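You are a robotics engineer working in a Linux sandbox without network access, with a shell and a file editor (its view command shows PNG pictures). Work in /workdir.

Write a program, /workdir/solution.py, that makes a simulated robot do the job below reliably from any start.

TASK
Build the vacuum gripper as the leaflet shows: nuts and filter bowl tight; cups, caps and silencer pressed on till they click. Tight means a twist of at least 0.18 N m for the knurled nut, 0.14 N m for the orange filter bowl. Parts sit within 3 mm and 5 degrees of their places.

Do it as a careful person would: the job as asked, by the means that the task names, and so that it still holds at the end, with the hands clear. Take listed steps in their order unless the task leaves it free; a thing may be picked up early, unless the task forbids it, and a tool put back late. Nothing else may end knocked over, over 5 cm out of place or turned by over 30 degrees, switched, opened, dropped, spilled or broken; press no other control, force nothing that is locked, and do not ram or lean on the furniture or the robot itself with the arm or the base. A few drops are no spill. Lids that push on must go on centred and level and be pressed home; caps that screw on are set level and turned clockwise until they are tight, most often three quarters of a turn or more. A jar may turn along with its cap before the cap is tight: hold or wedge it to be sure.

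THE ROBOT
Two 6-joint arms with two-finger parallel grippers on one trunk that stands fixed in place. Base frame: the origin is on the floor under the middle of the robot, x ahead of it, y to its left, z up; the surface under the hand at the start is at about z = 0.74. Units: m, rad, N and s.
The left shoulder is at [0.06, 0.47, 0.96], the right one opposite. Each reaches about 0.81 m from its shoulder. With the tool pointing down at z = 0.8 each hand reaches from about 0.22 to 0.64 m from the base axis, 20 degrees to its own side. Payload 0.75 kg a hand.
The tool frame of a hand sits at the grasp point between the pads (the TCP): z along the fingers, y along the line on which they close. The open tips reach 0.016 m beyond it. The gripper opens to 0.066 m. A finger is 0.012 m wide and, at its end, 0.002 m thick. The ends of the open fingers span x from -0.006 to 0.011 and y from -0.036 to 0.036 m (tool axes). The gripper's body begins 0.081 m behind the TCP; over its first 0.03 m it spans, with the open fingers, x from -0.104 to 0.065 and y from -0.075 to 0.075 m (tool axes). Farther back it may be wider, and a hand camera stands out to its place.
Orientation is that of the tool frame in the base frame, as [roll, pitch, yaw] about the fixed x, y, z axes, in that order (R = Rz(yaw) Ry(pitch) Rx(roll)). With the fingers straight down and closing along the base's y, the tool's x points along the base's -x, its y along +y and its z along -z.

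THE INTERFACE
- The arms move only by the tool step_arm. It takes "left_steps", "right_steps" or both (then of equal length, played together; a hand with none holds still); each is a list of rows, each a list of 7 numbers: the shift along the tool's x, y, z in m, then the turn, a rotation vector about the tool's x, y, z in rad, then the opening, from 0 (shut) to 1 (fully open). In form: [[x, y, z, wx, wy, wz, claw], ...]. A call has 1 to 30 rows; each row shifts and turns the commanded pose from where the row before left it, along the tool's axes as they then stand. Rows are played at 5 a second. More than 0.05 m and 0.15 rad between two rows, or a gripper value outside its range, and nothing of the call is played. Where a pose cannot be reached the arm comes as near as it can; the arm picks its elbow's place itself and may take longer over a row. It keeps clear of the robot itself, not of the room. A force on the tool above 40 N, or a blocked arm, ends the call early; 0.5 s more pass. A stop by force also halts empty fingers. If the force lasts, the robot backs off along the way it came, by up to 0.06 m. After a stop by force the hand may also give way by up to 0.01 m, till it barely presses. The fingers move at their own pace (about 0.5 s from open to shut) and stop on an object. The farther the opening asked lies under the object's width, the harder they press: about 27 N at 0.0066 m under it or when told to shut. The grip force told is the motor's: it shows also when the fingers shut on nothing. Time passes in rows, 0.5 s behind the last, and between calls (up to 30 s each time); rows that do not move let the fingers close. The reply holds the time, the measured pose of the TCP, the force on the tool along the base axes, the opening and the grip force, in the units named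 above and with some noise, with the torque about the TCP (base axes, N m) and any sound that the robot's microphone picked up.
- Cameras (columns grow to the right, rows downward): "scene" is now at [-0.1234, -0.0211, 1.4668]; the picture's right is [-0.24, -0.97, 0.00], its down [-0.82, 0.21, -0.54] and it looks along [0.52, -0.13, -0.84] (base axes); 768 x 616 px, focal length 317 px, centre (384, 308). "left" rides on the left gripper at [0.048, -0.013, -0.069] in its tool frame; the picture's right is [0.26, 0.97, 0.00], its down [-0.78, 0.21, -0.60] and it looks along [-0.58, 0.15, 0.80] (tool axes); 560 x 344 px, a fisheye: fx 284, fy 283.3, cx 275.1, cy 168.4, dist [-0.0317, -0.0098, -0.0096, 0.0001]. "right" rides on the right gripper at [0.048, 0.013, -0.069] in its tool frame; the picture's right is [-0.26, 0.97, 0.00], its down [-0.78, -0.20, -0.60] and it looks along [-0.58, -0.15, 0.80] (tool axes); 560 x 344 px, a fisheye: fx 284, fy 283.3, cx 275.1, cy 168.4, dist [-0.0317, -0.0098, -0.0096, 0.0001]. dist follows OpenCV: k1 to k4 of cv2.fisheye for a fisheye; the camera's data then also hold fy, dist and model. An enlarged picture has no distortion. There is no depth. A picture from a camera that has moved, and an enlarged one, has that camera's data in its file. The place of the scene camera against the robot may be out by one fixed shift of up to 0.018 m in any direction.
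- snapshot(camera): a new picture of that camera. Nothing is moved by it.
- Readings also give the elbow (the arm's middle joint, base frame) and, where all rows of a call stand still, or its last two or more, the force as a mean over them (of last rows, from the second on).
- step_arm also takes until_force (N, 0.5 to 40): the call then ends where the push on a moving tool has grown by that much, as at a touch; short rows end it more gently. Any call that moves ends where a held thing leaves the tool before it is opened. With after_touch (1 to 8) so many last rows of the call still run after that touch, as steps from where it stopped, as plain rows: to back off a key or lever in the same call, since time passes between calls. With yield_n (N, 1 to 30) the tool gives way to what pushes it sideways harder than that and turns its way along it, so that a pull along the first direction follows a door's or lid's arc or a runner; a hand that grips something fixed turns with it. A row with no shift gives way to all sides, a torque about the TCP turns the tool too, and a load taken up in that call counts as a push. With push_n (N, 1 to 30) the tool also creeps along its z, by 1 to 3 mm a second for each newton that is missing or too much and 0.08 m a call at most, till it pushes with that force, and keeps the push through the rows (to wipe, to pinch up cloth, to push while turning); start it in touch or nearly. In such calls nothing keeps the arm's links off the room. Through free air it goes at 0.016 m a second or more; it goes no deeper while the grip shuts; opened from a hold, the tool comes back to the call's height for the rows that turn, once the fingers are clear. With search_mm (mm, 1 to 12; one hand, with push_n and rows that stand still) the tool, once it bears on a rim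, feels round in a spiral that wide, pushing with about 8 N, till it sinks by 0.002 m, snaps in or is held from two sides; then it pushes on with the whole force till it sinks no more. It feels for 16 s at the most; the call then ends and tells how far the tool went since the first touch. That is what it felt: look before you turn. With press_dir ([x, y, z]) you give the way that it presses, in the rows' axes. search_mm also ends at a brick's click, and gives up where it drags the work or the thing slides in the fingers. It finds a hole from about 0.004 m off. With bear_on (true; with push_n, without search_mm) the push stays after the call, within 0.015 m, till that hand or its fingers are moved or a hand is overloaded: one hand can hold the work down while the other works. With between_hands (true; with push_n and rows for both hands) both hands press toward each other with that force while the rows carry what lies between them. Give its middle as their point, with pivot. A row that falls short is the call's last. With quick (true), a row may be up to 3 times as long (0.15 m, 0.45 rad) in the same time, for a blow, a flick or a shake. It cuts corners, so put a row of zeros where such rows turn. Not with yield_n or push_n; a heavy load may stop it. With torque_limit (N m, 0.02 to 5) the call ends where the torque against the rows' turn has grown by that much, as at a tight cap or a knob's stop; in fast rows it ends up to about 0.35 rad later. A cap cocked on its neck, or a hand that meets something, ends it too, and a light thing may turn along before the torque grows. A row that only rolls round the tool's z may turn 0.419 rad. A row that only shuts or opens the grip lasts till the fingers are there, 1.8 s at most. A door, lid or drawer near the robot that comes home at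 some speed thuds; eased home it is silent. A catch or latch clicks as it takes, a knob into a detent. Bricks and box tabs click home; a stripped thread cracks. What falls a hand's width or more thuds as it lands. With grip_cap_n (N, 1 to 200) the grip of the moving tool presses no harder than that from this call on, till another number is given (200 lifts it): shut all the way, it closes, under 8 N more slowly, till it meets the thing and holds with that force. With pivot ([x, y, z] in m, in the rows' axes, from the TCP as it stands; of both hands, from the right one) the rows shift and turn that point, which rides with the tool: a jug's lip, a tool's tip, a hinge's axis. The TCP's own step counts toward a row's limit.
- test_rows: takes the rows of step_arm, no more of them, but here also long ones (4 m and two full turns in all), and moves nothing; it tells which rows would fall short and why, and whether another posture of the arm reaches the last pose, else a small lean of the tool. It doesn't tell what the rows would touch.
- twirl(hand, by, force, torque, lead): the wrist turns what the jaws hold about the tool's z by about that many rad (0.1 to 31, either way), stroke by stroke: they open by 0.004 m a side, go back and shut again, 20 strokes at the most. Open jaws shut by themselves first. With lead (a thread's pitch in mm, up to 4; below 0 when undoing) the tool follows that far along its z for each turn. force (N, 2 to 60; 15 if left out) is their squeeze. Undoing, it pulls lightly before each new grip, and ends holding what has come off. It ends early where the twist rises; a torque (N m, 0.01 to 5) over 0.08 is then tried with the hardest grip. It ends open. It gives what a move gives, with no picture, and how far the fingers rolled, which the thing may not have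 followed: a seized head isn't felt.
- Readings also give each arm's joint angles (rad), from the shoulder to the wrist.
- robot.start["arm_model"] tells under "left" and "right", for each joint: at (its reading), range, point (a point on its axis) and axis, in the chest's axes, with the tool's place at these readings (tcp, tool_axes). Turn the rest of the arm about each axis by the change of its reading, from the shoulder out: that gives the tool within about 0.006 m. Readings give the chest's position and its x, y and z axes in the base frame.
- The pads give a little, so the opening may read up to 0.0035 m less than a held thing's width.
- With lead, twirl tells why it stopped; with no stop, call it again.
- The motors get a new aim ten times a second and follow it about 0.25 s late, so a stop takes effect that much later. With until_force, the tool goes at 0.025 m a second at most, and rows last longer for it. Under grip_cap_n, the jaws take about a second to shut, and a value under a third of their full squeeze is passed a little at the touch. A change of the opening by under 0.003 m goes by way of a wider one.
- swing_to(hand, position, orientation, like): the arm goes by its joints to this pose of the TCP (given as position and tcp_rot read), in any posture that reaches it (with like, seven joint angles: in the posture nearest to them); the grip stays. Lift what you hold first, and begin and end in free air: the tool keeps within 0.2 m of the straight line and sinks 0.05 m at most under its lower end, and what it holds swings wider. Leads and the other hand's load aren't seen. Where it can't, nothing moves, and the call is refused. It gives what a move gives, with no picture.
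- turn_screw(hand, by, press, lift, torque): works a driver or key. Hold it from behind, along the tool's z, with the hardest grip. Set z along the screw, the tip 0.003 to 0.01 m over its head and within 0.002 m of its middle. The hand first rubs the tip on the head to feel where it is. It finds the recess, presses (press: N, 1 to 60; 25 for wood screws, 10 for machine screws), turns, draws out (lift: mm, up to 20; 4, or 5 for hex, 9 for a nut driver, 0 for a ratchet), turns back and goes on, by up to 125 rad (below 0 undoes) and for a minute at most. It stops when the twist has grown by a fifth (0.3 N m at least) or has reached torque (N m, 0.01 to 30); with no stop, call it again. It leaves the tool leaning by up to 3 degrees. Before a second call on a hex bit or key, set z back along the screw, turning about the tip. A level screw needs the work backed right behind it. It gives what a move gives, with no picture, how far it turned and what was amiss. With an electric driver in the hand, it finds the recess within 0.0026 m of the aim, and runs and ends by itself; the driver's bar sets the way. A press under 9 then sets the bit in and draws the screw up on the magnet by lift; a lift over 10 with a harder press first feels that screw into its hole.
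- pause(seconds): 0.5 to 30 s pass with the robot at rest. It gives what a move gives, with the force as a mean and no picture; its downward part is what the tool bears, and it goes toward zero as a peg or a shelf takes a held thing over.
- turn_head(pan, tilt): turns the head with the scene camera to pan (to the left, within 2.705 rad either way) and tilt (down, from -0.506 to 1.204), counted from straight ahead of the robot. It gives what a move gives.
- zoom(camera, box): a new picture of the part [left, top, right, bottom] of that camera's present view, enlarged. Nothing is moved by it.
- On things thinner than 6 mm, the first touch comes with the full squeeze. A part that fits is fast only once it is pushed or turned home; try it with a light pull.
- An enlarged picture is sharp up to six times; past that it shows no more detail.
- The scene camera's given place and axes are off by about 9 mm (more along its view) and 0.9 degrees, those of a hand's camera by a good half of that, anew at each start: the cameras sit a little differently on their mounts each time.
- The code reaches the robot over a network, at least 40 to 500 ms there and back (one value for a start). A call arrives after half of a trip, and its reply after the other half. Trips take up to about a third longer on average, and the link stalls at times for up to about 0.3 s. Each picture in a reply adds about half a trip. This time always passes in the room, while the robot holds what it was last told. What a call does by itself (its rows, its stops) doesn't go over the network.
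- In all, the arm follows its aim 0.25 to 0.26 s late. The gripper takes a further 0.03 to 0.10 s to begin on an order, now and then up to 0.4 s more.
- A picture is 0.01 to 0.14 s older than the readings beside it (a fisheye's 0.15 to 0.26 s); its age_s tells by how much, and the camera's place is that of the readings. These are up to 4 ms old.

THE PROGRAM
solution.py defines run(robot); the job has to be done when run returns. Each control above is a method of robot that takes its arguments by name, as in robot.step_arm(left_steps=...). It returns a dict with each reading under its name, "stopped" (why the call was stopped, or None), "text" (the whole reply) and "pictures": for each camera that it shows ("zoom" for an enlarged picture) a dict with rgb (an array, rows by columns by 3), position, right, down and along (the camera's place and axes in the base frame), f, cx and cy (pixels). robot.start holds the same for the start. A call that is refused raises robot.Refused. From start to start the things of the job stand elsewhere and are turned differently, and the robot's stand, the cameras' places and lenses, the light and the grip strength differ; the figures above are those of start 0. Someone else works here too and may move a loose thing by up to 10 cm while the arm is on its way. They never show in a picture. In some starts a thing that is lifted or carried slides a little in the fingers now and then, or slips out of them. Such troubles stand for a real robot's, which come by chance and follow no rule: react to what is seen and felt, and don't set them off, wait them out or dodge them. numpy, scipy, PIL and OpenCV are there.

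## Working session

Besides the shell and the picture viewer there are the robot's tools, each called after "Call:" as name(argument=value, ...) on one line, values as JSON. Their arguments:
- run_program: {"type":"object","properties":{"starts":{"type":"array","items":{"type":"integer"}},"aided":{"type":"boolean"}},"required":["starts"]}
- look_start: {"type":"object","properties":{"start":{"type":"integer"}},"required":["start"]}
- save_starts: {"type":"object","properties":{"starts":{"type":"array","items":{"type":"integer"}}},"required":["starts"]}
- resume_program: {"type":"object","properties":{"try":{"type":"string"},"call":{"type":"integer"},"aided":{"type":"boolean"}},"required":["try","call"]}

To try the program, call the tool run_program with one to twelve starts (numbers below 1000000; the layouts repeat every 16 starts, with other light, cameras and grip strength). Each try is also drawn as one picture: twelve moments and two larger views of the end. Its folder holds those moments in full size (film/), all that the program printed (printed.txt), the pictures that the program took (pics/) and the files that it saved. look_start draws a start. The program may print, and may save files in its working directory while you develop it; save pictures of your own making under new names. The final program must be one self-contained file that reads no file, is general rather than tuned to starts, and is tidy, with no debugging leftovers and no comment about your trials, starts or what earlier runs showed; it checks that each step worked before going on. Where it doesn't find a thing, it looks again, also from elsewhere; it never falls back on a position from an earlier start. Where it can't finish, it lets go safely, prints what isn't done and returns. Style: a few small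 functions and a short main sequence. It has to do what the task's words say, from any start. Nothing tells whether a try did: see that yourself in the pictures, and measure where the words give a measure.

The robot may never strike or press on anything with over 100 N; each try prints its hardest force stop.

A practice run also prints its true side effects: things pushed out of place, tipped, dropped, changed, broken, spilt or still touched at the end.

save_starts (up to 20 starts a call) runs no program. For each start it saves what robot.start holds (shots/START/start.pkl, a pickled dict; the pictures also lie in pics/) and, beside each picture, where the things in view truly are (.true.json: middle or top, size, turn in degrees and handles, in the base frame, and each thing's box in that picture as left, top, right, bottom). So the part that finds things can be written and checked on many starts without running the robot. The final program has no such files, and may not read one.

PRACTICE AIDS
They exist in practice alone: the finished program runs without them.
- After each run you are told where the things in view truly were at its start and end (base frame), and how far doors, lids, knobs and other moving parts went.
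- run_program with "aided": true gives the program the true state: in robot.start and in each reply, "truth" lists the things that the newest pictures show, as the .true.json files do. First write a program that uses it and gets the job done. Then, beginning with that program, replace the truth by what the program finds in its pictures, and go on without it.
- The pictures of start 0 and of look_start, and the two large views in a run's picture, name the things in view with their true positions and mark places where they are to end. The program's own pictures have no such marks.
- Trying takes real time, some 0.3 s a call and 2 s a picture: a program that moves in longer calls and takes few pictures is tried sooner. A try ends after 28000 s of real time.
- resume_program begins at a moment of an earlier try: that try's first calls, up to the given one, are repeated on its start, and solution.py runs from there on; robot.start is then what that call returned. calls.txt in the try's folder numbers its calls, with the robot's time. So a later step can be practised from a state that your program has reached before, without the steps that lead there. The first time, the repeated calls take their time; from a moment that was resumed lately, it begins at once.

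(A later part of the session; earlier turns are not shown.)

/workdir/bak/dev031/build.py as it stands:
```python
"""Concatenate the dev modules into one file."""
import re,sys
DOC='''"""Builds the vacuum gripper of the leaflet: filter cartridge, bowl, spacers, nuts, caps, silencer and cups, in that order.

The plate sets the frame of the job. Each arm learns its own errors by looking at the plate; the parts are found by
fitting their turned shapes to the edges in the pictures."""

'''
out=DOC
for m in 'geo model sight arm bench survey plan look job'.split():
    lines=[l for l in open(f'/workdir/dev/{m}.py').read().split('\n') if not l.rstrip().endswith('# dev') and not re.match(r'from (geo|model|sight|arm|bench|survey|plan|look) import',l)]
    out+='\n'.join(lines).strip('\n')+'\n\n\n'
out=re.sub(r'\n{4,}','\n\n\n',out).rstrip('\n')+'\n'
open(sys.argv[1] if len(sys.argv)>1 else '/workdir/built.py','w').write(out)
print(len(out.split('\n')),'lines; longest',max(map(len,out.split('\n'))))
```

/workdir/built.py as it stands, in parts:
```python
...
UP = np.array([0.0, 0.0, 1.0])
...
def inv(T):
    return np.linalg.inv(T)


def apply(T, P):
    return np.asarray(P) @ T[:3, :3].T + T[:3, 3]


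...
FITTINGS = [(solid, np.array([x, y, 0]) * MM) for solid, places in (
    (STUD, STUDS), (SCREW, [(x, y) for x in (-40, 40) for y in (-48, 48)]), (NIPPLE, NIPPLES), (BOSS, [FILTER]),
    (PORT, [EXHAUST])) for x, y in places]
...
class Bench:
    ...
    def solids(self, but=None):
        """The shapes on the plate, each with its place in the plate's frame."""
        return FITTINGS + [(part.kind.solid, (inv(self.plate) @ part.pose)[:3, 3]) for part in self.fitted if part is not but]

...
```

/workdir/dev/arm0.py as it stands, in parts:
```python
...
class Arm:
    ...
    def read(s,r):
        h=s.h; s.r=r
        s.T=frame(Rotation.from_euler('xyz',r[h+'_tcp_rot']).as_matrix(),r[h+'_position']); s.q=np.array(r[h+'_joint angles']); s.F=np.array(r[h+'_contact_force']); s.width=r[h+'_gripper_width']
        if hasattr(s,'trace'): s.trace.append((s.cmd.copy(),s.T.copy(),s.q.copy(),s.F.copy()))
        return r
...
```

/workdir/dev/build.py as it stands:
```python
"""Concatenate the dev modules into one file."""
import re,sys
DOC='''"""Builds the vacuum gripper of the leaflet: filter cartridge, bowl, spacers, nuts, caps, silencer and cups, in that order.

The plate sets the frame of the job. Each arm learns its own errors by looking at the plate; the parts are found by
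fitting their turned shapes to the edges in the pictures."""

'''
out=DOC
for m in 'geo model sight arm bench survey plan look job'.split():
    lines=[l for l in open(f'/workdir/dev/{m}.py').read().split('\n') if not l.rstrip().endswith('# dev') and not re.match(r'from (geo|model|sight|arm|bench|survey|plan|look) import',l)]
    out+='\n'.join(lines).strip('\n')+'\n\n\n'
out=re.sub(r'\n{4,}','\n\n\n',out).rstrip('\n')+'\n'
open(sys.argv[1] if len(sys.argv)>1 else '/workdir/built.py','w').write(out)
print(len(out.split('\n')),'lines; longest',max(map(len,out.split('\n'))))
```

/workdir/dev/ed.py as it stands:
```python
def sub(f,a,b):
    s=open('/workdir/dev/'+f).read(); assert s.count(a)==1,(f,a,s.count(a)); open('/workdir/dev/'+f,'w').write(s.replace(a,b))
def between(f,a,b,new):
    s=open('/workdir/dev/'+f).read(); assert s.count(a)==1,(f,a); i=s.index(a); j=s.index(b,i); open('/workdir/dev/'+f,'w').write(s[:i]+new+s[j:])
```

Call:
run_program(starts=[44,45,46,47], aided=false)

```text
start 44: the program ran to its end; ended at 2172 s after 1257 calls; force stops 0; side effects: none; picture: runs/032_start44/film.png
truly, at the start (base frame, m): blue spacer middle [0.592, -0.152, 0.756], turned 124.0 degrees; blue spacer middle [0.313, 0.161, 0.756], turned 95.0 degrees; blue spacer middle [0.356, -0.112, 0.756], turned 79.0 degrees; blue spacer middle [0.326, 0.28, 0.756], turned 164.0 degrees; filter cartridge middle [0.475, 0.278, 0.761], turned -18.0 degrees; knurled nut middle [0.308, 0.213, 0.754], turned 45.0 degrees; suction cup middle [0.398, -0.397, 0.761], turned -132.0 degrees; knurled nut middle [0.61, 0.203, 0.748], turned -107.0 degrees; suction cup middle [0.523, -0.269, 0.761], turned 109.0 degrees; knurled nut middle [0.48, 0.143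, 0.754], turned -59.0 degrees; suction cup middle [0.52, 0.089, 0.761], turned 10.0 degrees; knurled nut middle [0.47, 0.319, 0.754], turned 150.0 degrees; suction cup middle [0.411, -0.326, 0.761], turned -132.0 degrees; red blanking cap middle [0.609, -0.219, 0.748], turned -60.0 degrees; red blanking cap middle [0.374, -0.161, 0.756], turned 63.0 degrees; orange filter bowl middle [0.349, -0.001, 0.764], turned -68.0 degrees
truly, at the end (base frame, m): blue spacer middle [0.448, -0.144, 0.774], turned 32.0 degrees; blue spacer middle [0.449, 0.005, 0.774], turned -127.0 degrees; blue spacer middle [0.524, -0.145, 0.774], turned -43.0 degrees; blue spacer middle [0.524, 0.005, 0.774], turned -42.0 degrees; knurled nut middle [0.524, -0.145, 0.788], turned 77.0 degrees; suction cup middle [0.448, 0.006, 0.809], turned -31.0 degrees; knurled nut middle [0.524, 0.005, 0.788], turned 176.0 degrees; suction cup middle [0.448, -0.144, 0.809], turned -176.0 degrees; knurled nut middle [0.448, 0.006, 0.788], turned -77.0 degrees; suction cup middle [0.524, 0.005, 0.809], turned -29.0 degrees; knurled nut middle [0.448, -0.144, 0.788], turned -119.0 degrees; suction cup middle [0.524, -0.145, 0.809], turned 11.0 degrees; red blanking cap middle [0.442, -0.069, 0.778], turned 17.0 degrees; red blanking cap middle [0.53, -0.07, 0.778], turned -177.0 degrees; orange filter bowl middle [0.486, -0.042, 0.783], turned 170.0 degrees; bronze silencer middle [0.486, -0.1, 0.785], turned 54.0 degrees
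The vacuum gripper is built.

start 45: the program ran to its end; ended at 2462 s after 1477 calls; force stops 0; side effects: none; picture: runs/032_start45/film.png
truly, at the start (base frame, m): blue spacer middle [0.479, 0.291, 0.756], turned -48.0 degrees; blue spacer middle [0.398, 0.085, 0.756], turned -51.0 degrees; blue spacer middle [0.58, 0.157, 0.756], turned 32.0 degrees; blue spacer middle [0.368, -0.027, 0.756], turned 173.0 degrees; filter cartridge middle [0.29, 0.142, 0.761], turned 7.0 degrees; knurled nut middle [0.334, 0.318, 0.754], turned 40.0 degrees; suction cup middle [0.353, -0.1, 0.761], turned 78.0 degrees; knurled nut middle [0.532, 0.326, 0.754], turned 113.0 degrees; suction cup middle [0.595, -0.244, 0.761], turned 74.0 degrees; knurled nut middle [0.456, 0.204, 0.754], turned -53.0 degrees; suction cup middle [0.525, -0.247, 0.761], turned 85.0 degrees; knurled nut middle [0.397, 0.28, 0.754], turned -30.0 degrees; suction cup middle [0.341, -0.296, 0.761], turned -95.0 degrees; red blanking cap middle [0.685, -0.283, 0.748], turned -76.0 degrees; red blanking cap middle [0.588, -0.347, 0.756], turned 45.0 degrees; orange filter bowl middle [0.555, 0.265, 0.764], turned -179.0 degrees
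truly, at the end (base frame, m): blue spacer middle [0.447, -0.095, 0.774], turned -129.0 degrees; blue spacer middle [0.523, -0.095, 0.774], turned 22.0 degrees; knurled nut middle [0.524, -0.095, 0.788], turned 109.0 degrees; suction cup middle [0.524, 0.055, 0.809], turned 94.0 degrees; knurled nut middle [0.448, -0.094, 0.788], turned 174.0 degrees; suction cup middle [0.524, -0.095, 0.809], turned 166.0 degrees; knurled nut middle [0.524, 0.055, 0.788], turned 88.0 degrees; suction cup middle [0.448, -0.094, 0.809], turned -166.0 degrees; knurled nut middle [0.448, 0.056, 0.788], turned 22.0 degrees; suction cup middle [0.448, 0.056, 0.809], turned 37.0 degrees; red blanking cap middle [0.442, -0.019, 0.778], turned 22.0 degrees; red blanking cap middle [0.53, -0.02, 0.778], turned 9.0 degrees; orange filter bowl middle [0.486, 0.008, 0.783], turned -169.0 degrees; bronze silencer middle [0.486, -0.05, 0.785], turned -4.0 degrees; brown mailer left front ear middle [0.344, -0.732, 0.741], turned to -0.0 degrees (shut 90.0, open 0.0); brown mailer left inner wall middle [0.435, -0.656, 0.741], turned to 0.0 degrees (shut 90.0, open 0.0)
truly, parts that move: brown mailer left front ear turns from 90 (shut) to 0 (open) degrees: -0 at the start, -0 to -0 on the way, -0 at the end; brown mailer left inner wall turns from 90 (shut) to 0 (open) degrees: 0 at the start, 0 to 0 on the way, 0 at the end
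Looking again, because the nut is not on its seat.
The vacuum gripper is built.

start 46: the program ran to its end; ended at 2102 s after 1330 calls; force stops 0; side effects: none; picture: runs/032_start46/film.png
truly, at the start (base frame, m): blue spacer middle [0.289, 0.248, 0.756], turned 10.0 degrees; blue spacer middle [0.355, 0.29, 0.756], turned 26.0 degrees; blue spacer middle [0.383, 0.227, 0.756], turned -75.0 degrees; blue spacer middle [0.575, -0.004, 0.756], turned 20.0 degrees; filter cartridge middle [0.478, 0.314, 0.761], turned 103.0 degrees; knurled nut middle [0.427, 0.22, 0.754], turned -23.0 degrees; suction cup middle [0.594, 0.07, 0.761], turned 151.0 degrees; knurled nut middle [0.425, 0.295, 0.754], turned 20.0 degrees; suction cup middle [0.536, -0.207, 0.761], turned -165.0 degrees; knurled nut middle [0.318, 0.024, 0.754], turned -1.0 degrees; suction cup middle [0.391, -0.407, 0.761], turned -117.0 degrees; knurled nut middle [0.365, 0.053, 0.754], turned -147.0 degrees; suction cup middle [0.381, -0.147, 0.761], turned -8.0 degrees; red blanking cap middle [0.453, -0.312, 0.756], turned -171.0 degrees; red blanking cap middle [0.459, -0.343, 0.756], turned 101.0 degrees; orange filter bowl middle [0.545, 0.313, 0.764], turned -143.0 degrees
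truly, at the end (base frame, m): blue spacer middle [0.524, -0.145, 0.774], turned 140.0 degrees; blue spacer middle [0.449, 0.005, 0.774], turned 69.0 degrees; blue spacer middle [0.525, 0.004, 0.774], turned -131.0 degrees; knurled nut middle [0.448, 0.005, 0.788], turned 74.0 degrees; suction cup middle [0.448, 0.005, 0.809], turned 100.0 degrees; knurled nut middle [0.448, -0.145, 0.788], turned 103.0 degrees; suction cup middle [0.448, -0.145, 0.809], turned 34.0 degrees; knurled nut middle [0.524, -0.145, 0.788], turned 21.0 degrees; suction cup middle [0.524, 0.005, 0.809], turned 20.0 degrees; knurled nut middle [0.524, 0.005, 0.788], turned 72.0 degrees; suction cup middle [0.524, -0.145, 0.809], turned 102.0 degrees; red blanking cap middle [0.53, -0.07, 0.778], turned -41.0 degrees; red blanking cap middle [0.442, -0.07, 0.778], turned -165.0 degrees; orange filter bowl middle [0.486, -0.042, 0.783], turned -48.0 degrees; bronze silencer middle [0.486, -0.1, 0.785], turned -17.0 degrees; brown mailer left inner wall middle [0.435, -0.706, 0.741], turned to 0.0 degrees (shut 90.0, open 0.0)
truly, parts that move: brown mailer left inner wall turns from 90 (shut) to 0 (open) degrees: 0 at the start, 0 to 0 on the way, 0 at the end
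The vacuum gripper is built.

start 47: the program ran to its end; ended at 2399 s after 1202 calls; force stops 0; side effects: none; picture: runs/032_start47/film.png
truly, at the start (base frame, m): blue spacer middle [0.583, 0.184, 0.756], turned 0.0 degrees; blue spacer middle [0.374, 0.155, 0.756], turned 127.0 degrees; blue spacer middle [0.465, 0.369, 0.756], turned 120.0 degrees; blue spacer middle [0.309, 0.243, 0.756], turned -49.0 degrees; filter cartridge middle [0.515, 0.403, 0.761], turned 26.0 degrees; knurled nut middle [0.419, 0.435, 0.751], turned 110.0 degrees; suction cup middle [0.579, -0.307, 0.761], turned -94.0 degrees; knurled nut middle [0.46, 0.32, 0.754], turned 96.0 degrees; suction cup middle [0.322, -0.098, 0.761], turned 92.0 degrees; knurled nut middle [0.329, 0.029, 0.754], turned -128.0 degrees; suction cup middle [0.317, 0.113, 0.761], turned -20.0 degrees; knurled nut middle [0.303, 0.325, 0.754], turned 167.0 degrees; suction cup middle [0.398, -0.283, 0.761], turned 107.0 degrees; red blanking cap middle [0.436, -0.141, 0.756], turned -113.0 degrees; red blanking cap middle [0.368, 0.106, 0.756], turned 10.0 degrees; orange filter bowl middle [0.682, 0.314, 0.756], turned 113.0 degrees
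truly, at the end (base frame, m): blue spacer middle [0.448, -0.044, 0.774], turned -81.0 degrees; blue spacer middle [0.524, -0.044, 0.774], turned -125.0 degrees; blue spacer middle [0.448, 0.106, 0.774], turned 44.0 degrees; knurled nut middle [0.524, 0.105, 0.788], turned 20.0 degrees; suction cup middle [0.524, -0.045, 0.809], turned -21.0 degrees; knurled nut middle [0.448, 0.106, 0.788], turned -141.0 degrees; suction cup middle [0.448, -0.044, 0.809], turned 112.0 degrees; knurled nut middle [0.524, -0.045, 0.788], turned 137.0 degrees; suction cup middle [0.524, 0.105, 0.809], turned -37.0 degrees; knurled nut middle [0.448, -0.044, 0.788], turned -74.0 degrees; suction cup middle [0.448, 0.106, 0.809], turned -114.0 degrees; red blanking cap middle [0.442, 0.031, 0.778], turned -27.0 degrees; red blanking cap middle [0.53, 0.03, 0.778], turned -18.0 degrees; orange filter bowl middle [0.486, 0.059, 0.783], turned 168.0 degrees; bronze silencer middle [0.486, 0.001, 0.785], turned -175.0 degrees; brown mailer left front ear middle [0.343, -0.683, 0.741], turned to -0.0 degrees (shut 90.0, open 0.0)
truly, parts that move: brown mailer left front ear turns from 90 (shut) to 0 (open) degrees: -0 at the start, -0 to -0 on the way, -0 at the end
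The vacuum gripper is built.
```

```bash
cd /workdir; cat > dev/sum.sh <<'E'
for d in runs/$1_start*; do echo == $d; grep -E "TROUBLE|stock|# .*(reach|stopped|thud|pop|crack)" $d/log.txt | cut -c1-260; awk '/ (final|relay) /{k=$3" "$4} /NOT IN/{print "NOT IN", k}' $d/log.txt | sort | uniq -c;  grep -E "FIRM|height by" $d/log.txt | awk '{printf "%s ", ($1=="twist")? $2 : "|"$4"|"}'; echo; done
E
sh dev/sum.sh 032; grep -B22 -A12 TROUBLE runs/032_start45/log.txt | cut -c1-220
```

```text
== runs/032_start44
stock 0 17 [('nut', (0.45, 0.98), 0.96)]
stock 17 0 []
0.15 0.45 0.35 |-0.04| 0.21 0.41 0.45 |-0.0| 0.45 0.39 |-0.16| 0.3 0.38 0.42 |-0.25| 0.4 0.48 |-0.25| 
== runs/032_start45
stock 0 17 []
TROUBLE 457 the nut is not on its seat 
stock 7 10 []
stock 17 0 []
      1 NOT IN cap right
      1 NOT IN cup right
      1 NOT IN nut left
      1 NOT IN silencer right
0.25 0.29 0.46 |-0.1| 0.2 0.39 0.39 |-0.31| 0.39 0.32 0.27 |-0.28| 0.29 0.26 0.25 0.33 |-0.5| 0.22 0.3 0.28 0.26 |-0.5| 
== runs/032_start46
stock 0 16 []
stock 17 0 []
      1 NOT IN silencer right
0.14 0.28 0.29 |-0.05| 0.39 0.4 |-0.25| 0.43 0.34 0.3 |-0.41| 0.43 0.39 |-0.38| 0.4 0.42 |-0.19| 
== runs/032_start47
stock 0 17 [('nut', (0.45, 0.88), 0.72)]
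stock 17 0 []
0.16 0.56 0.48 |-0.03| 0.46 0.38 |-0.19| 0.36 0.47 |-0.09| 0.44 0.41 |-0.22| 0.42 0.45 |-0.16| 
  over seat [ 74.2 -36.4  52.5] 
  enter (0.7 -0.8 -15.0 15.6 -4) (0.8 -0.4 -13.0 12.0 4) (-0.2 -0.4 -10.5 9.0 4) (1.1 0.4 -5.7 6.0 2) (-0.6 0.4 -1.5 2.7 4) (-0.5 0.4 -0.4 0.0 -0)
  rubbed 
  home [-0.08 -0.14 -0.42]  (-0.8 -0.6 -35.8 32.4 4) (0.9 0.6 -28.7 27.4 3) (0.2 0.5 -22.7 22.4 3) (0.1 0.1 -19.2 17.4 3) (0.3 -0.4 -13.6 12.4 5) (0.1 0.1 -7.1 7.4 3) (0.3 0.4 -3.5 2.1 4) (0.0 -0.1 -3.4 -1.4 7) (-0.1 -0.
  plate view 0.67 [0.07 0.42 0.21] [-0.05  0.18 -0.05]
  seat view 0.95 [0.06 0.26 3.23] 
418 691 nut left -0.3 final [-223.93  -29.24] [-75.  38.] 1.9
  part view 0.87 [-0.33  0.6   0.38] [-0.  0.  1.] [-0.  0.  1.] 
  straddle (0.6 -0.8 3.1) (-1.2 0.2 -8.2 8.9 3) (-1.0 0.8 -0.9 1.2 4) (0.8 0.1 0.7 -0.1 2)
  width 0.0257 held [-1.46  0.18  9.41]
  load view [0.73 0.58 0.58] [0.08 0.05 0.02] [-0. -0. -0.]
  plate view 0.77 [ 0.06 -0.3   0.76] [ 0.06 -0.23 -0.16]
  moved 0.34
  over seat [-75.3  40.4  53.7] 
  enter (1.3 -0.3 -11.3 16.7 -4) (2.2 -1.4 -7.7 8.3 2) (0.2 0.9 -8.4 4.7 2) (0.8 -0.0 -4.5 1.7 3) (0.3 -0.9 1.6 -1.3 2)
  rubbed 
  home [-1.04  1.62 -7.57]  (-0.8 1.1 -8.3 5.4 6) (-1.4 1.3 -7.2 0.4 7) (-1.0 1.6 -1.6 -4.6 12)
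  plate view 0.68 [-0.55  0.36  0.66] [ 0.06 -0.28  0.1 ]
  seat view 0.87 [ 0.   -0.1   9.01] 
451 746 screw nut left 14 lean 0.4
  plate view 0.51 [ 0.03  0.46 -9.11] [-0.74  0.12  1.92]
  seat view 0.3 [-0.08 -0.2   2.53] 
TROUBLE 457 the nut is not on its seat 
  plate slid 0.79 [ 0.26 -0.39 -0.01 -0.09 -0.08 -2.41]
  fitted filter cartridge False 0.0
  fitted filter bowl True 0.76
  fitted spacer True 0.9
  fitted spacer False 1.0
  fitted spacer True 0.93
  fitted spacer True 0.88
  fitted nut True 0.98
stock 7 10 []
467 771 screw nut left 8 lean 0.6
  plate view 0.69 [ 1.5  -0.7   2.31] [ 0.45 -0.49 -0.36]
  seat view 0.82 [ 0.08 -0.16  8.51] 
```

```bash
cd /workdir; python3 - <<'E'
import re,glob,numpy as np
rows=[]
for f in sorted(glob.glob('runs/0[23][1-4]_start*/log.txt')):
    if not re.search(r'0(23|24|31|32)_',f): continue
    cal=0; L=open(f).read().split('\n')
    for i,l in enumerate(L):
        if l.startswith('cal'): cal+=1
        m=re.match(r'  plate view (\S+) \[(.*?)\] \[(.*?)\]',l)
        if m: rows.append((cal>=2,float(m[1]),np.linalg.norm(np.array(m[2].split(),float)),np.linalg.norm(np.array(m[3].split(),float)),f[5:16],i))
        m=re.match(r'  load view \[(.*?)\] \[(.*?)\] \[(.*?)\]',l)
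        if m:
            mer=np.array(m[1].split(),float); sh=np.array(m[2].split(),float); t=np.array(m[3].split(),float)
            if mer.argmax()>0 or np.linalg.norm(sh)>1.5 or mer.max()<0.45:
                k=[x for x in L[:i] if re.match(r'\d+ \d+ ',x)][-1]
                print(f[5:16],i,l[12:],'| prev:',L[i-1][:30],'|',k[:40])
a=np.array([r[:4] for r in rows],float)
for c in (0,1):
  for lo,hi in ((0,.5),(.5,.55),(.55,.6),(.6,.65),(.65,.7),(.7,.8),(.8,1.1)):
    s=a[(a[:,0]==c)&(a[:,1]>=lo)&(a[:,1]<hi)]
    if len(s): print(c,lo,hi,len(s),np.percentile(s[:,2],[50,90,100]).round(1),np.percentile(s[:,3],[50,90,100]).round(1))
print([r for r in rows if r[0] and r[2]>2.5])
E
```

```text
023_start1/ 33 [0.57 0.61 0.55] [-2.61  0.1   2.89] [ 0.01 -0.    0.01] | prev:   moved 0.7 | 85 166 filter cartridge left -0.5 final 
023_start1/ 72 [0.47 0.48 0.37] [ 0.22 -0.08  2.29] [-0.01  0.   -0.01] | prev:   width 0.0124 held [0.63 0.29 | 209 451 filter cartridge right -0.7 fina
023_start1/ 174 [0.26 0.46 0.53] [-2.54  0.08  0.51] [-0.    4.23 -0.  ] | prev:   width 0.0175 held [ 0.99 -0. | 571 1029 spacer left 2.2 relay [-187.81 
023_start1/ 238 [0.69 0.86 0.75] [ 0.82 -0.03 -1.6 ] [-0. -0. -0.] | prev:   width 0.0252 held [-0.56 -1. | 810 1461 nut left -0.5 final [-189.     
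023_start1/ 370 [0.37 0.89 0.8 ] [-0.9  -0.12 -0.03] [-0.    0.02 -0.  ] | prev:   width 0.0149 held [ 1.27 -1. | 1327 2366 cap right -0.6 final [ 218.1  
023_start1/ 416 [0.43 0.43 0.41] [ 0.44 -0.03  0.38] [-0.01  0.03  0.01] | prev:   moved 0.53 | 1427 2524 cup right 0.4 final [336.23  8
023_start1/ 454 [0.42 0.34 0.35] [-0.1   0.09  0.05] [ 0.01 -0.01  0.  ] | prev:   moved 0.6 | 1502 2656 cup right -0.1 final [340.52 -
023_start1/ 475 [0.31 0.29 0.54] [-5.65  0.42 -1.75] [  0.03 -12.96   0.01] | prev:   moved 0.53 | 1502 2656 cup right -0.1 final [340.52 -
023_start10 31 [0.58 0.63 0.54] [ 0.73 -0.12 -1.38] [-0.    0.01  0.  ] | prev:   moved 0.4 | 60 102 filter cartridge left 0.5 final [
023_start10 283 [0.41 0.63 0.77] [ 0.55 -0.01 -2.12] [ 0.   -4.54 -0.01] | prev:   width 0.0148 held [-0.08 -0. | 997 1543 cap right -1.9 relay [101.67 12
023_start10 290 [0.63 0.65 0.55] [-0.68 -0.11  0.94] [-0.01 -0.   -0.01] | prev:   width 0.0148 held [-0.14 -0. | 1024 1601 cap right -0.7 final [  29.63 
024_start6/ 110 [0.58 0.62 0.52] [-1.21  0.02  2.35] [-0.01 -0.02  0.01] | prev:   width 0.0175 held [-0.52 -0. | 364 617 spacer left 0.8 final [-262.06  
024_start6/ 347 [0.47 0.45 0.19] [-1.34  1.4  -0.35] [-3.18 -2.21 -0.  ] | prev:   moved 0.63 | 1179 2056 cup right 0.0 final [298.35 -5
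024_start8/ 109 [0.83 0.71 0.56] [ 1.46 -0.18  0.37] [-0.01  0.   -0.  ] | prev:   width 0.0181 held [-1.28 -0. | 344 626 spacer right -0.5 final [-166.16
031_start36 30 [0.63 0.64 0.57] [ 0.88 -0.09 -1.8 ] [0.02 0.01 0.  ] | prev:   width 0.0126 held [ 0.33  0. | 87 142 filter cartridge right -0.1 final
031_start36 108 [0.6  0.66 0.56] [-1.69  0.13  1.77] [-0.   -0.01  0.  ] | prev:   width 0.0174 held [ 1.17  0. | 313 462 spacer left 0.6 final [-335.02  
031_start37 133 [0.55 0.6  0.52] [-1.35  0.19  2.01] [-0.01  0.    0.  ] | prev:   width 0.0178 held [-0.77 -0. | 381 772 spacer left 0.6 final [-398.2   
031_start37 168 [0.39 0.67 0.49] [-0.57 -0.14 -1.22] [-0.  0. -0.] | prev:   width 0.0175 held [ 1.46  0. | 486 967 spacer right -0.1 final [-160.09
031_start37 287 [0.92 0.8  0.69] [-1.85 -0.01 -0.24] [-0.  0.  0.] | prev:   width 0.0255 held [ 2.07 -0. | 863 1720 nut left 0.4 final [-230.19   9
032_start44 370 [0.49 0.43 0.33] [-2.16  0.01  0.57] [-0.17 -1.87 -0.  ] | prev:   width 0.038 held [ 1.61  0.6 | 1156 2008 cup left 0.5 final [-159.09   
032_start45 79 [0.27 0.42 0.32] [-0.33 -0.19 -1.54] [-0.01 -0.   -0.  ] | prev:   width 0.0177 held [-0.24  0. | 262 435 spacer right -0.1 final [   7.01
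032_start45 314 [0.82 0.85 0.75] [ 0.57 -0.11 -1.95] [ 0. -0. -0.] | prev:   width 0.0257 held [-0.22  0. | 1072 1780 nut left -0.6 final [-346.05  
032_start45 410 [0.67 0.54 0.34] [ 0.55 -1.69  0.53] [3.59 0.58 0.01] | prev:   moved 0.76 | 1333 2221 cup right -0.2 final [224.06 1
032_start45 447 [0.42 0.4  0.3 ] [0.12 0.37 0.48] [-1.64  0.52 -0.  ] | prev:   moved 0.68 | 1431 2389 cup right -0.5 final [ 276.28 
032_start45 452 [0.86 0.69 0.56] [-0.9   2.66 -0.13] [-6.67 -1.8  -0.02] | prev:   plate view 0.74 [-0.88 -0.04 | 1431 2389 cup right -0.5 final [ 276.28 
032_start46 25 [0.27 0.12 0.  ] [-0.37 -0.04 -0.13] [ 0.   -0.01 -0.  ] | prev:   width 0.0174 held [-0.23  3. | 68 136 spacer left 0.7 final [-66.12  89
032_start46 86 [0.37 0.63 0.55] [-0.57  0.13  3.17] [-0.01 -0.01  0.  ] | prev:   moved 0.81 | 276 434 spacer left 0.5 final [-220.27  
032_start46 186 [0.53 0.7  0.57] [ 1.18 -0.11 -2.2 ] [-0.  0. -0.] | prev:   width 0.0255 held [-0.36 -0. | 585 933 nut left -0.5 final [-122.98 -12
0 0.6 0.65 1 [0.6 0.6 0.6] [0.2 0.2 0.2]
0 0.65 0.7 21 [ 0.7 17.7 25.9] [0.3 1.  2.9]
0 0.7 0.8 127 [ 0.8  8.9 23.5] [0.3 3.4 8.7]
0 0.8 1.1 43 [ 0.8  3.4 12.1] [0.2 1.4 4.1]
1 0 0.5 1 [8.7 8.7 8.7] [2.2 2.2 2.2]
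1 0.5 0.55 5 [1.1 7.6 9.1] [0.7 2.5 2.7]
1 0.55 0.6 14 [0.6 3.  4.3] [0.2 1.9 2.2]
1 0.6 0.65 22 [0.6 1.1 3.2] [0.2 0.3 2. ]
1 0.65 0.7 46 [0.6 1.2 3.7] [0.3 0.4 2. ]
1 0.7 0.8 248 [0.6 1.1 2.3] [0.3 0.5 1.2]
1 0.8 1.1 268 [0.6 1.  2.3] [0.2 0.5 1.1]
[(True, 0.55, np.float64(2.7167259707228477), np.float64(1.8817810712194976), '023_start10', 55), (True, 0.5, np.float64(5.274438358725979), np.float64(2.746870947095986), '023_start3/', 175), (True, 0.57, np.float64(4.281892105132963), np.float64(2.175982536694631), '024_start6/', 44), (True, 0.6, np.float64(3.247552924895913), np.float64(1.9711164349170243), '024_start8/', 50), (True, 0.59, np.float64(3.1663385794952505), np.float64(1.9487431847218863), '032_start44', 46), (True, 0.51, np.float64(9.121655551488447), np.float64(2.061164719278884), '032_start45', 142), (True, 0.69, np.float64(2.8418479903049003), np.float64(0.7564390259630976), '032_start45', 155), (True, 0.68, np.float64(3.7459578214389975), np.float64(2.030123148973973), '032_start46', 56), (True, 0.44, np.float64(8.65623474727898), np.float64(2.15580611373101), '032_start47', 131)]
```

```bash
cd /workdir; cat > /tmp/e.py <<'E'
import sys; sys.path.insert(0,'/workdir/dev')
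from ed import *
sub('bench.py','''        return FITTINGS + [(part.kind.solid, (inv(self.plate) @ part.pose)[:3, 3]) for part in self.fitted if part is not but]''',
'''        return FITTINGS + [(part.kind.solid, apply(inv(self.plate) @ part.pose, UP * max(0, part.slack)))
                           for part in self.fitted if part is not but]''')
E
python3 /tmp/e.py; python3 dev/build.py; cat > dev/lint.py <<'E'
import ast,re,sys
src=open('/workdir/built.py').read(); t=ast.parse(src)
names=[n.id for n in ast.walk(t) if isinstance(n,ast.Name) and isinstance(n.ctx,ast.Load)]+[n.attr for n in ast.walk(t) if isinstance(n,ast.Attribute) and isinstance(n.ctx,ast.Load)]
defs=[n.name for n in ast.walk(t) if isinstance(n,(ast.FunctionDef,ast.ClassDef))]+[n.id for n in ast.walk(t) if isinstance(n,ast.Name) and isinstance(n.ctx,ast.Store)]+[n.attr for n in ast.walk(t) if isinstance(n,ast.Attribute) and isinstance(n.ctx,ast.Store)]
print('unused',sorted(set(defs)-set(names)))
import builtins
args={a.arg for n in ast.walk(t) if isinstance(n,ast.arguments) for a in n.args+n.kwonlyargs+[x for x in (n.vararg,n.kwarg) if x]}
imp={(a.asname or a.name) for n in ast.walk(t) if isinstance(n,(ast.Import,ast.ImportFrom)) for a in n.names}|{n.name for n in ast.walk(t) if isinstance(n,ast.ExceptHandler)}
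print('undefined',{n.id for n in ast.walk(t) if isinstance(n,ast.Name)}-set(defs)-args-imp-set(dir(builtins)))
for f in ast.walk(t):
    if isinstance(f,ast.FunctionDef):
        st={n.id for n in ast.walk(f) if isinstance(n,ast.Name) and isinstance(n.ctx,ast.Store)}|{a.arg for a in f.args.args}
        ld={n.id for n in ast.walk(f) if isinstance(n,ast.Name) and isinstance(n.ctx,ast.Load)}
        if st-ld-{'_','self'}: print('  local unused',f.name,st-ld-{'_','self'})
for i,l in enumerate(src.split('\n')):
    if len(l)>130: print(i+1,len(l),l.strip()[:90])
print(re.findall(r'.*(?:dev|dbg|log\(|trace|truth).*',src))
print(sum(isinstance(n,ast.FunctionDef) for n in ast.walk(t)),'functions')
E
python3 dev/lint.py
```

```text
1551 lines; longest 146
unused ['_', '__init__', 'run']
undefined set()
353 131 P = np.vstack([lining(block) for block in finger_blocks(width) + [grid(*box) * MM for box 
551 132 self.width, self.force, self.torque = (reply[self.side + key] for key in ("_gripper_width"
590 131 return np.max([1.4 - spare.min(-1), (0.75 - bend) / 0.27, (abs(roll) - 0.6) / 0.7, (0.7 - 
600 136 x, z = np.moveaxis((inv(self.foot(self.errors)) @ hands)[..., [0, 2], :] @ np.c_[self.shel
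843 132 cost[able] = np.where(room > -0.003, strain[able] ** 2 + 2 * np.exp(-room.clip(-1, 1) / 0.
1014 146 found = [one for kind in filter(bench.lacks, KINDS) for one in candidates(bench, view, eye
1016 135 apart = (distance(part.middle, other.middle) > 0.7 * (part.kind.solid.reach + other.kind.s
1304 136 if axis @ part.pose[:3, 2] < 0.98 or hold_costs(bench, arm, part, [lean])[1].min() > lean_
1371 138 if distance(other.middle, part.middle) < 0.06 and lean_costs(bench, other).min() < TIGHT_S
['    home. `colour` gives the ranges of log(red / green), log(blue / green) and log(green / the mat\'s green)."""', '    score, fits = np.tanh(np.log(outside / inside)).mean(1), []', '    r, g, b = np.moveaxis(np.log(rgb + 4.0), -1, 0)', '    return np.stack([r - g, b - g, g - np.log(MAT_COLOUR[1] + 4)], -1)']
154 functions
```

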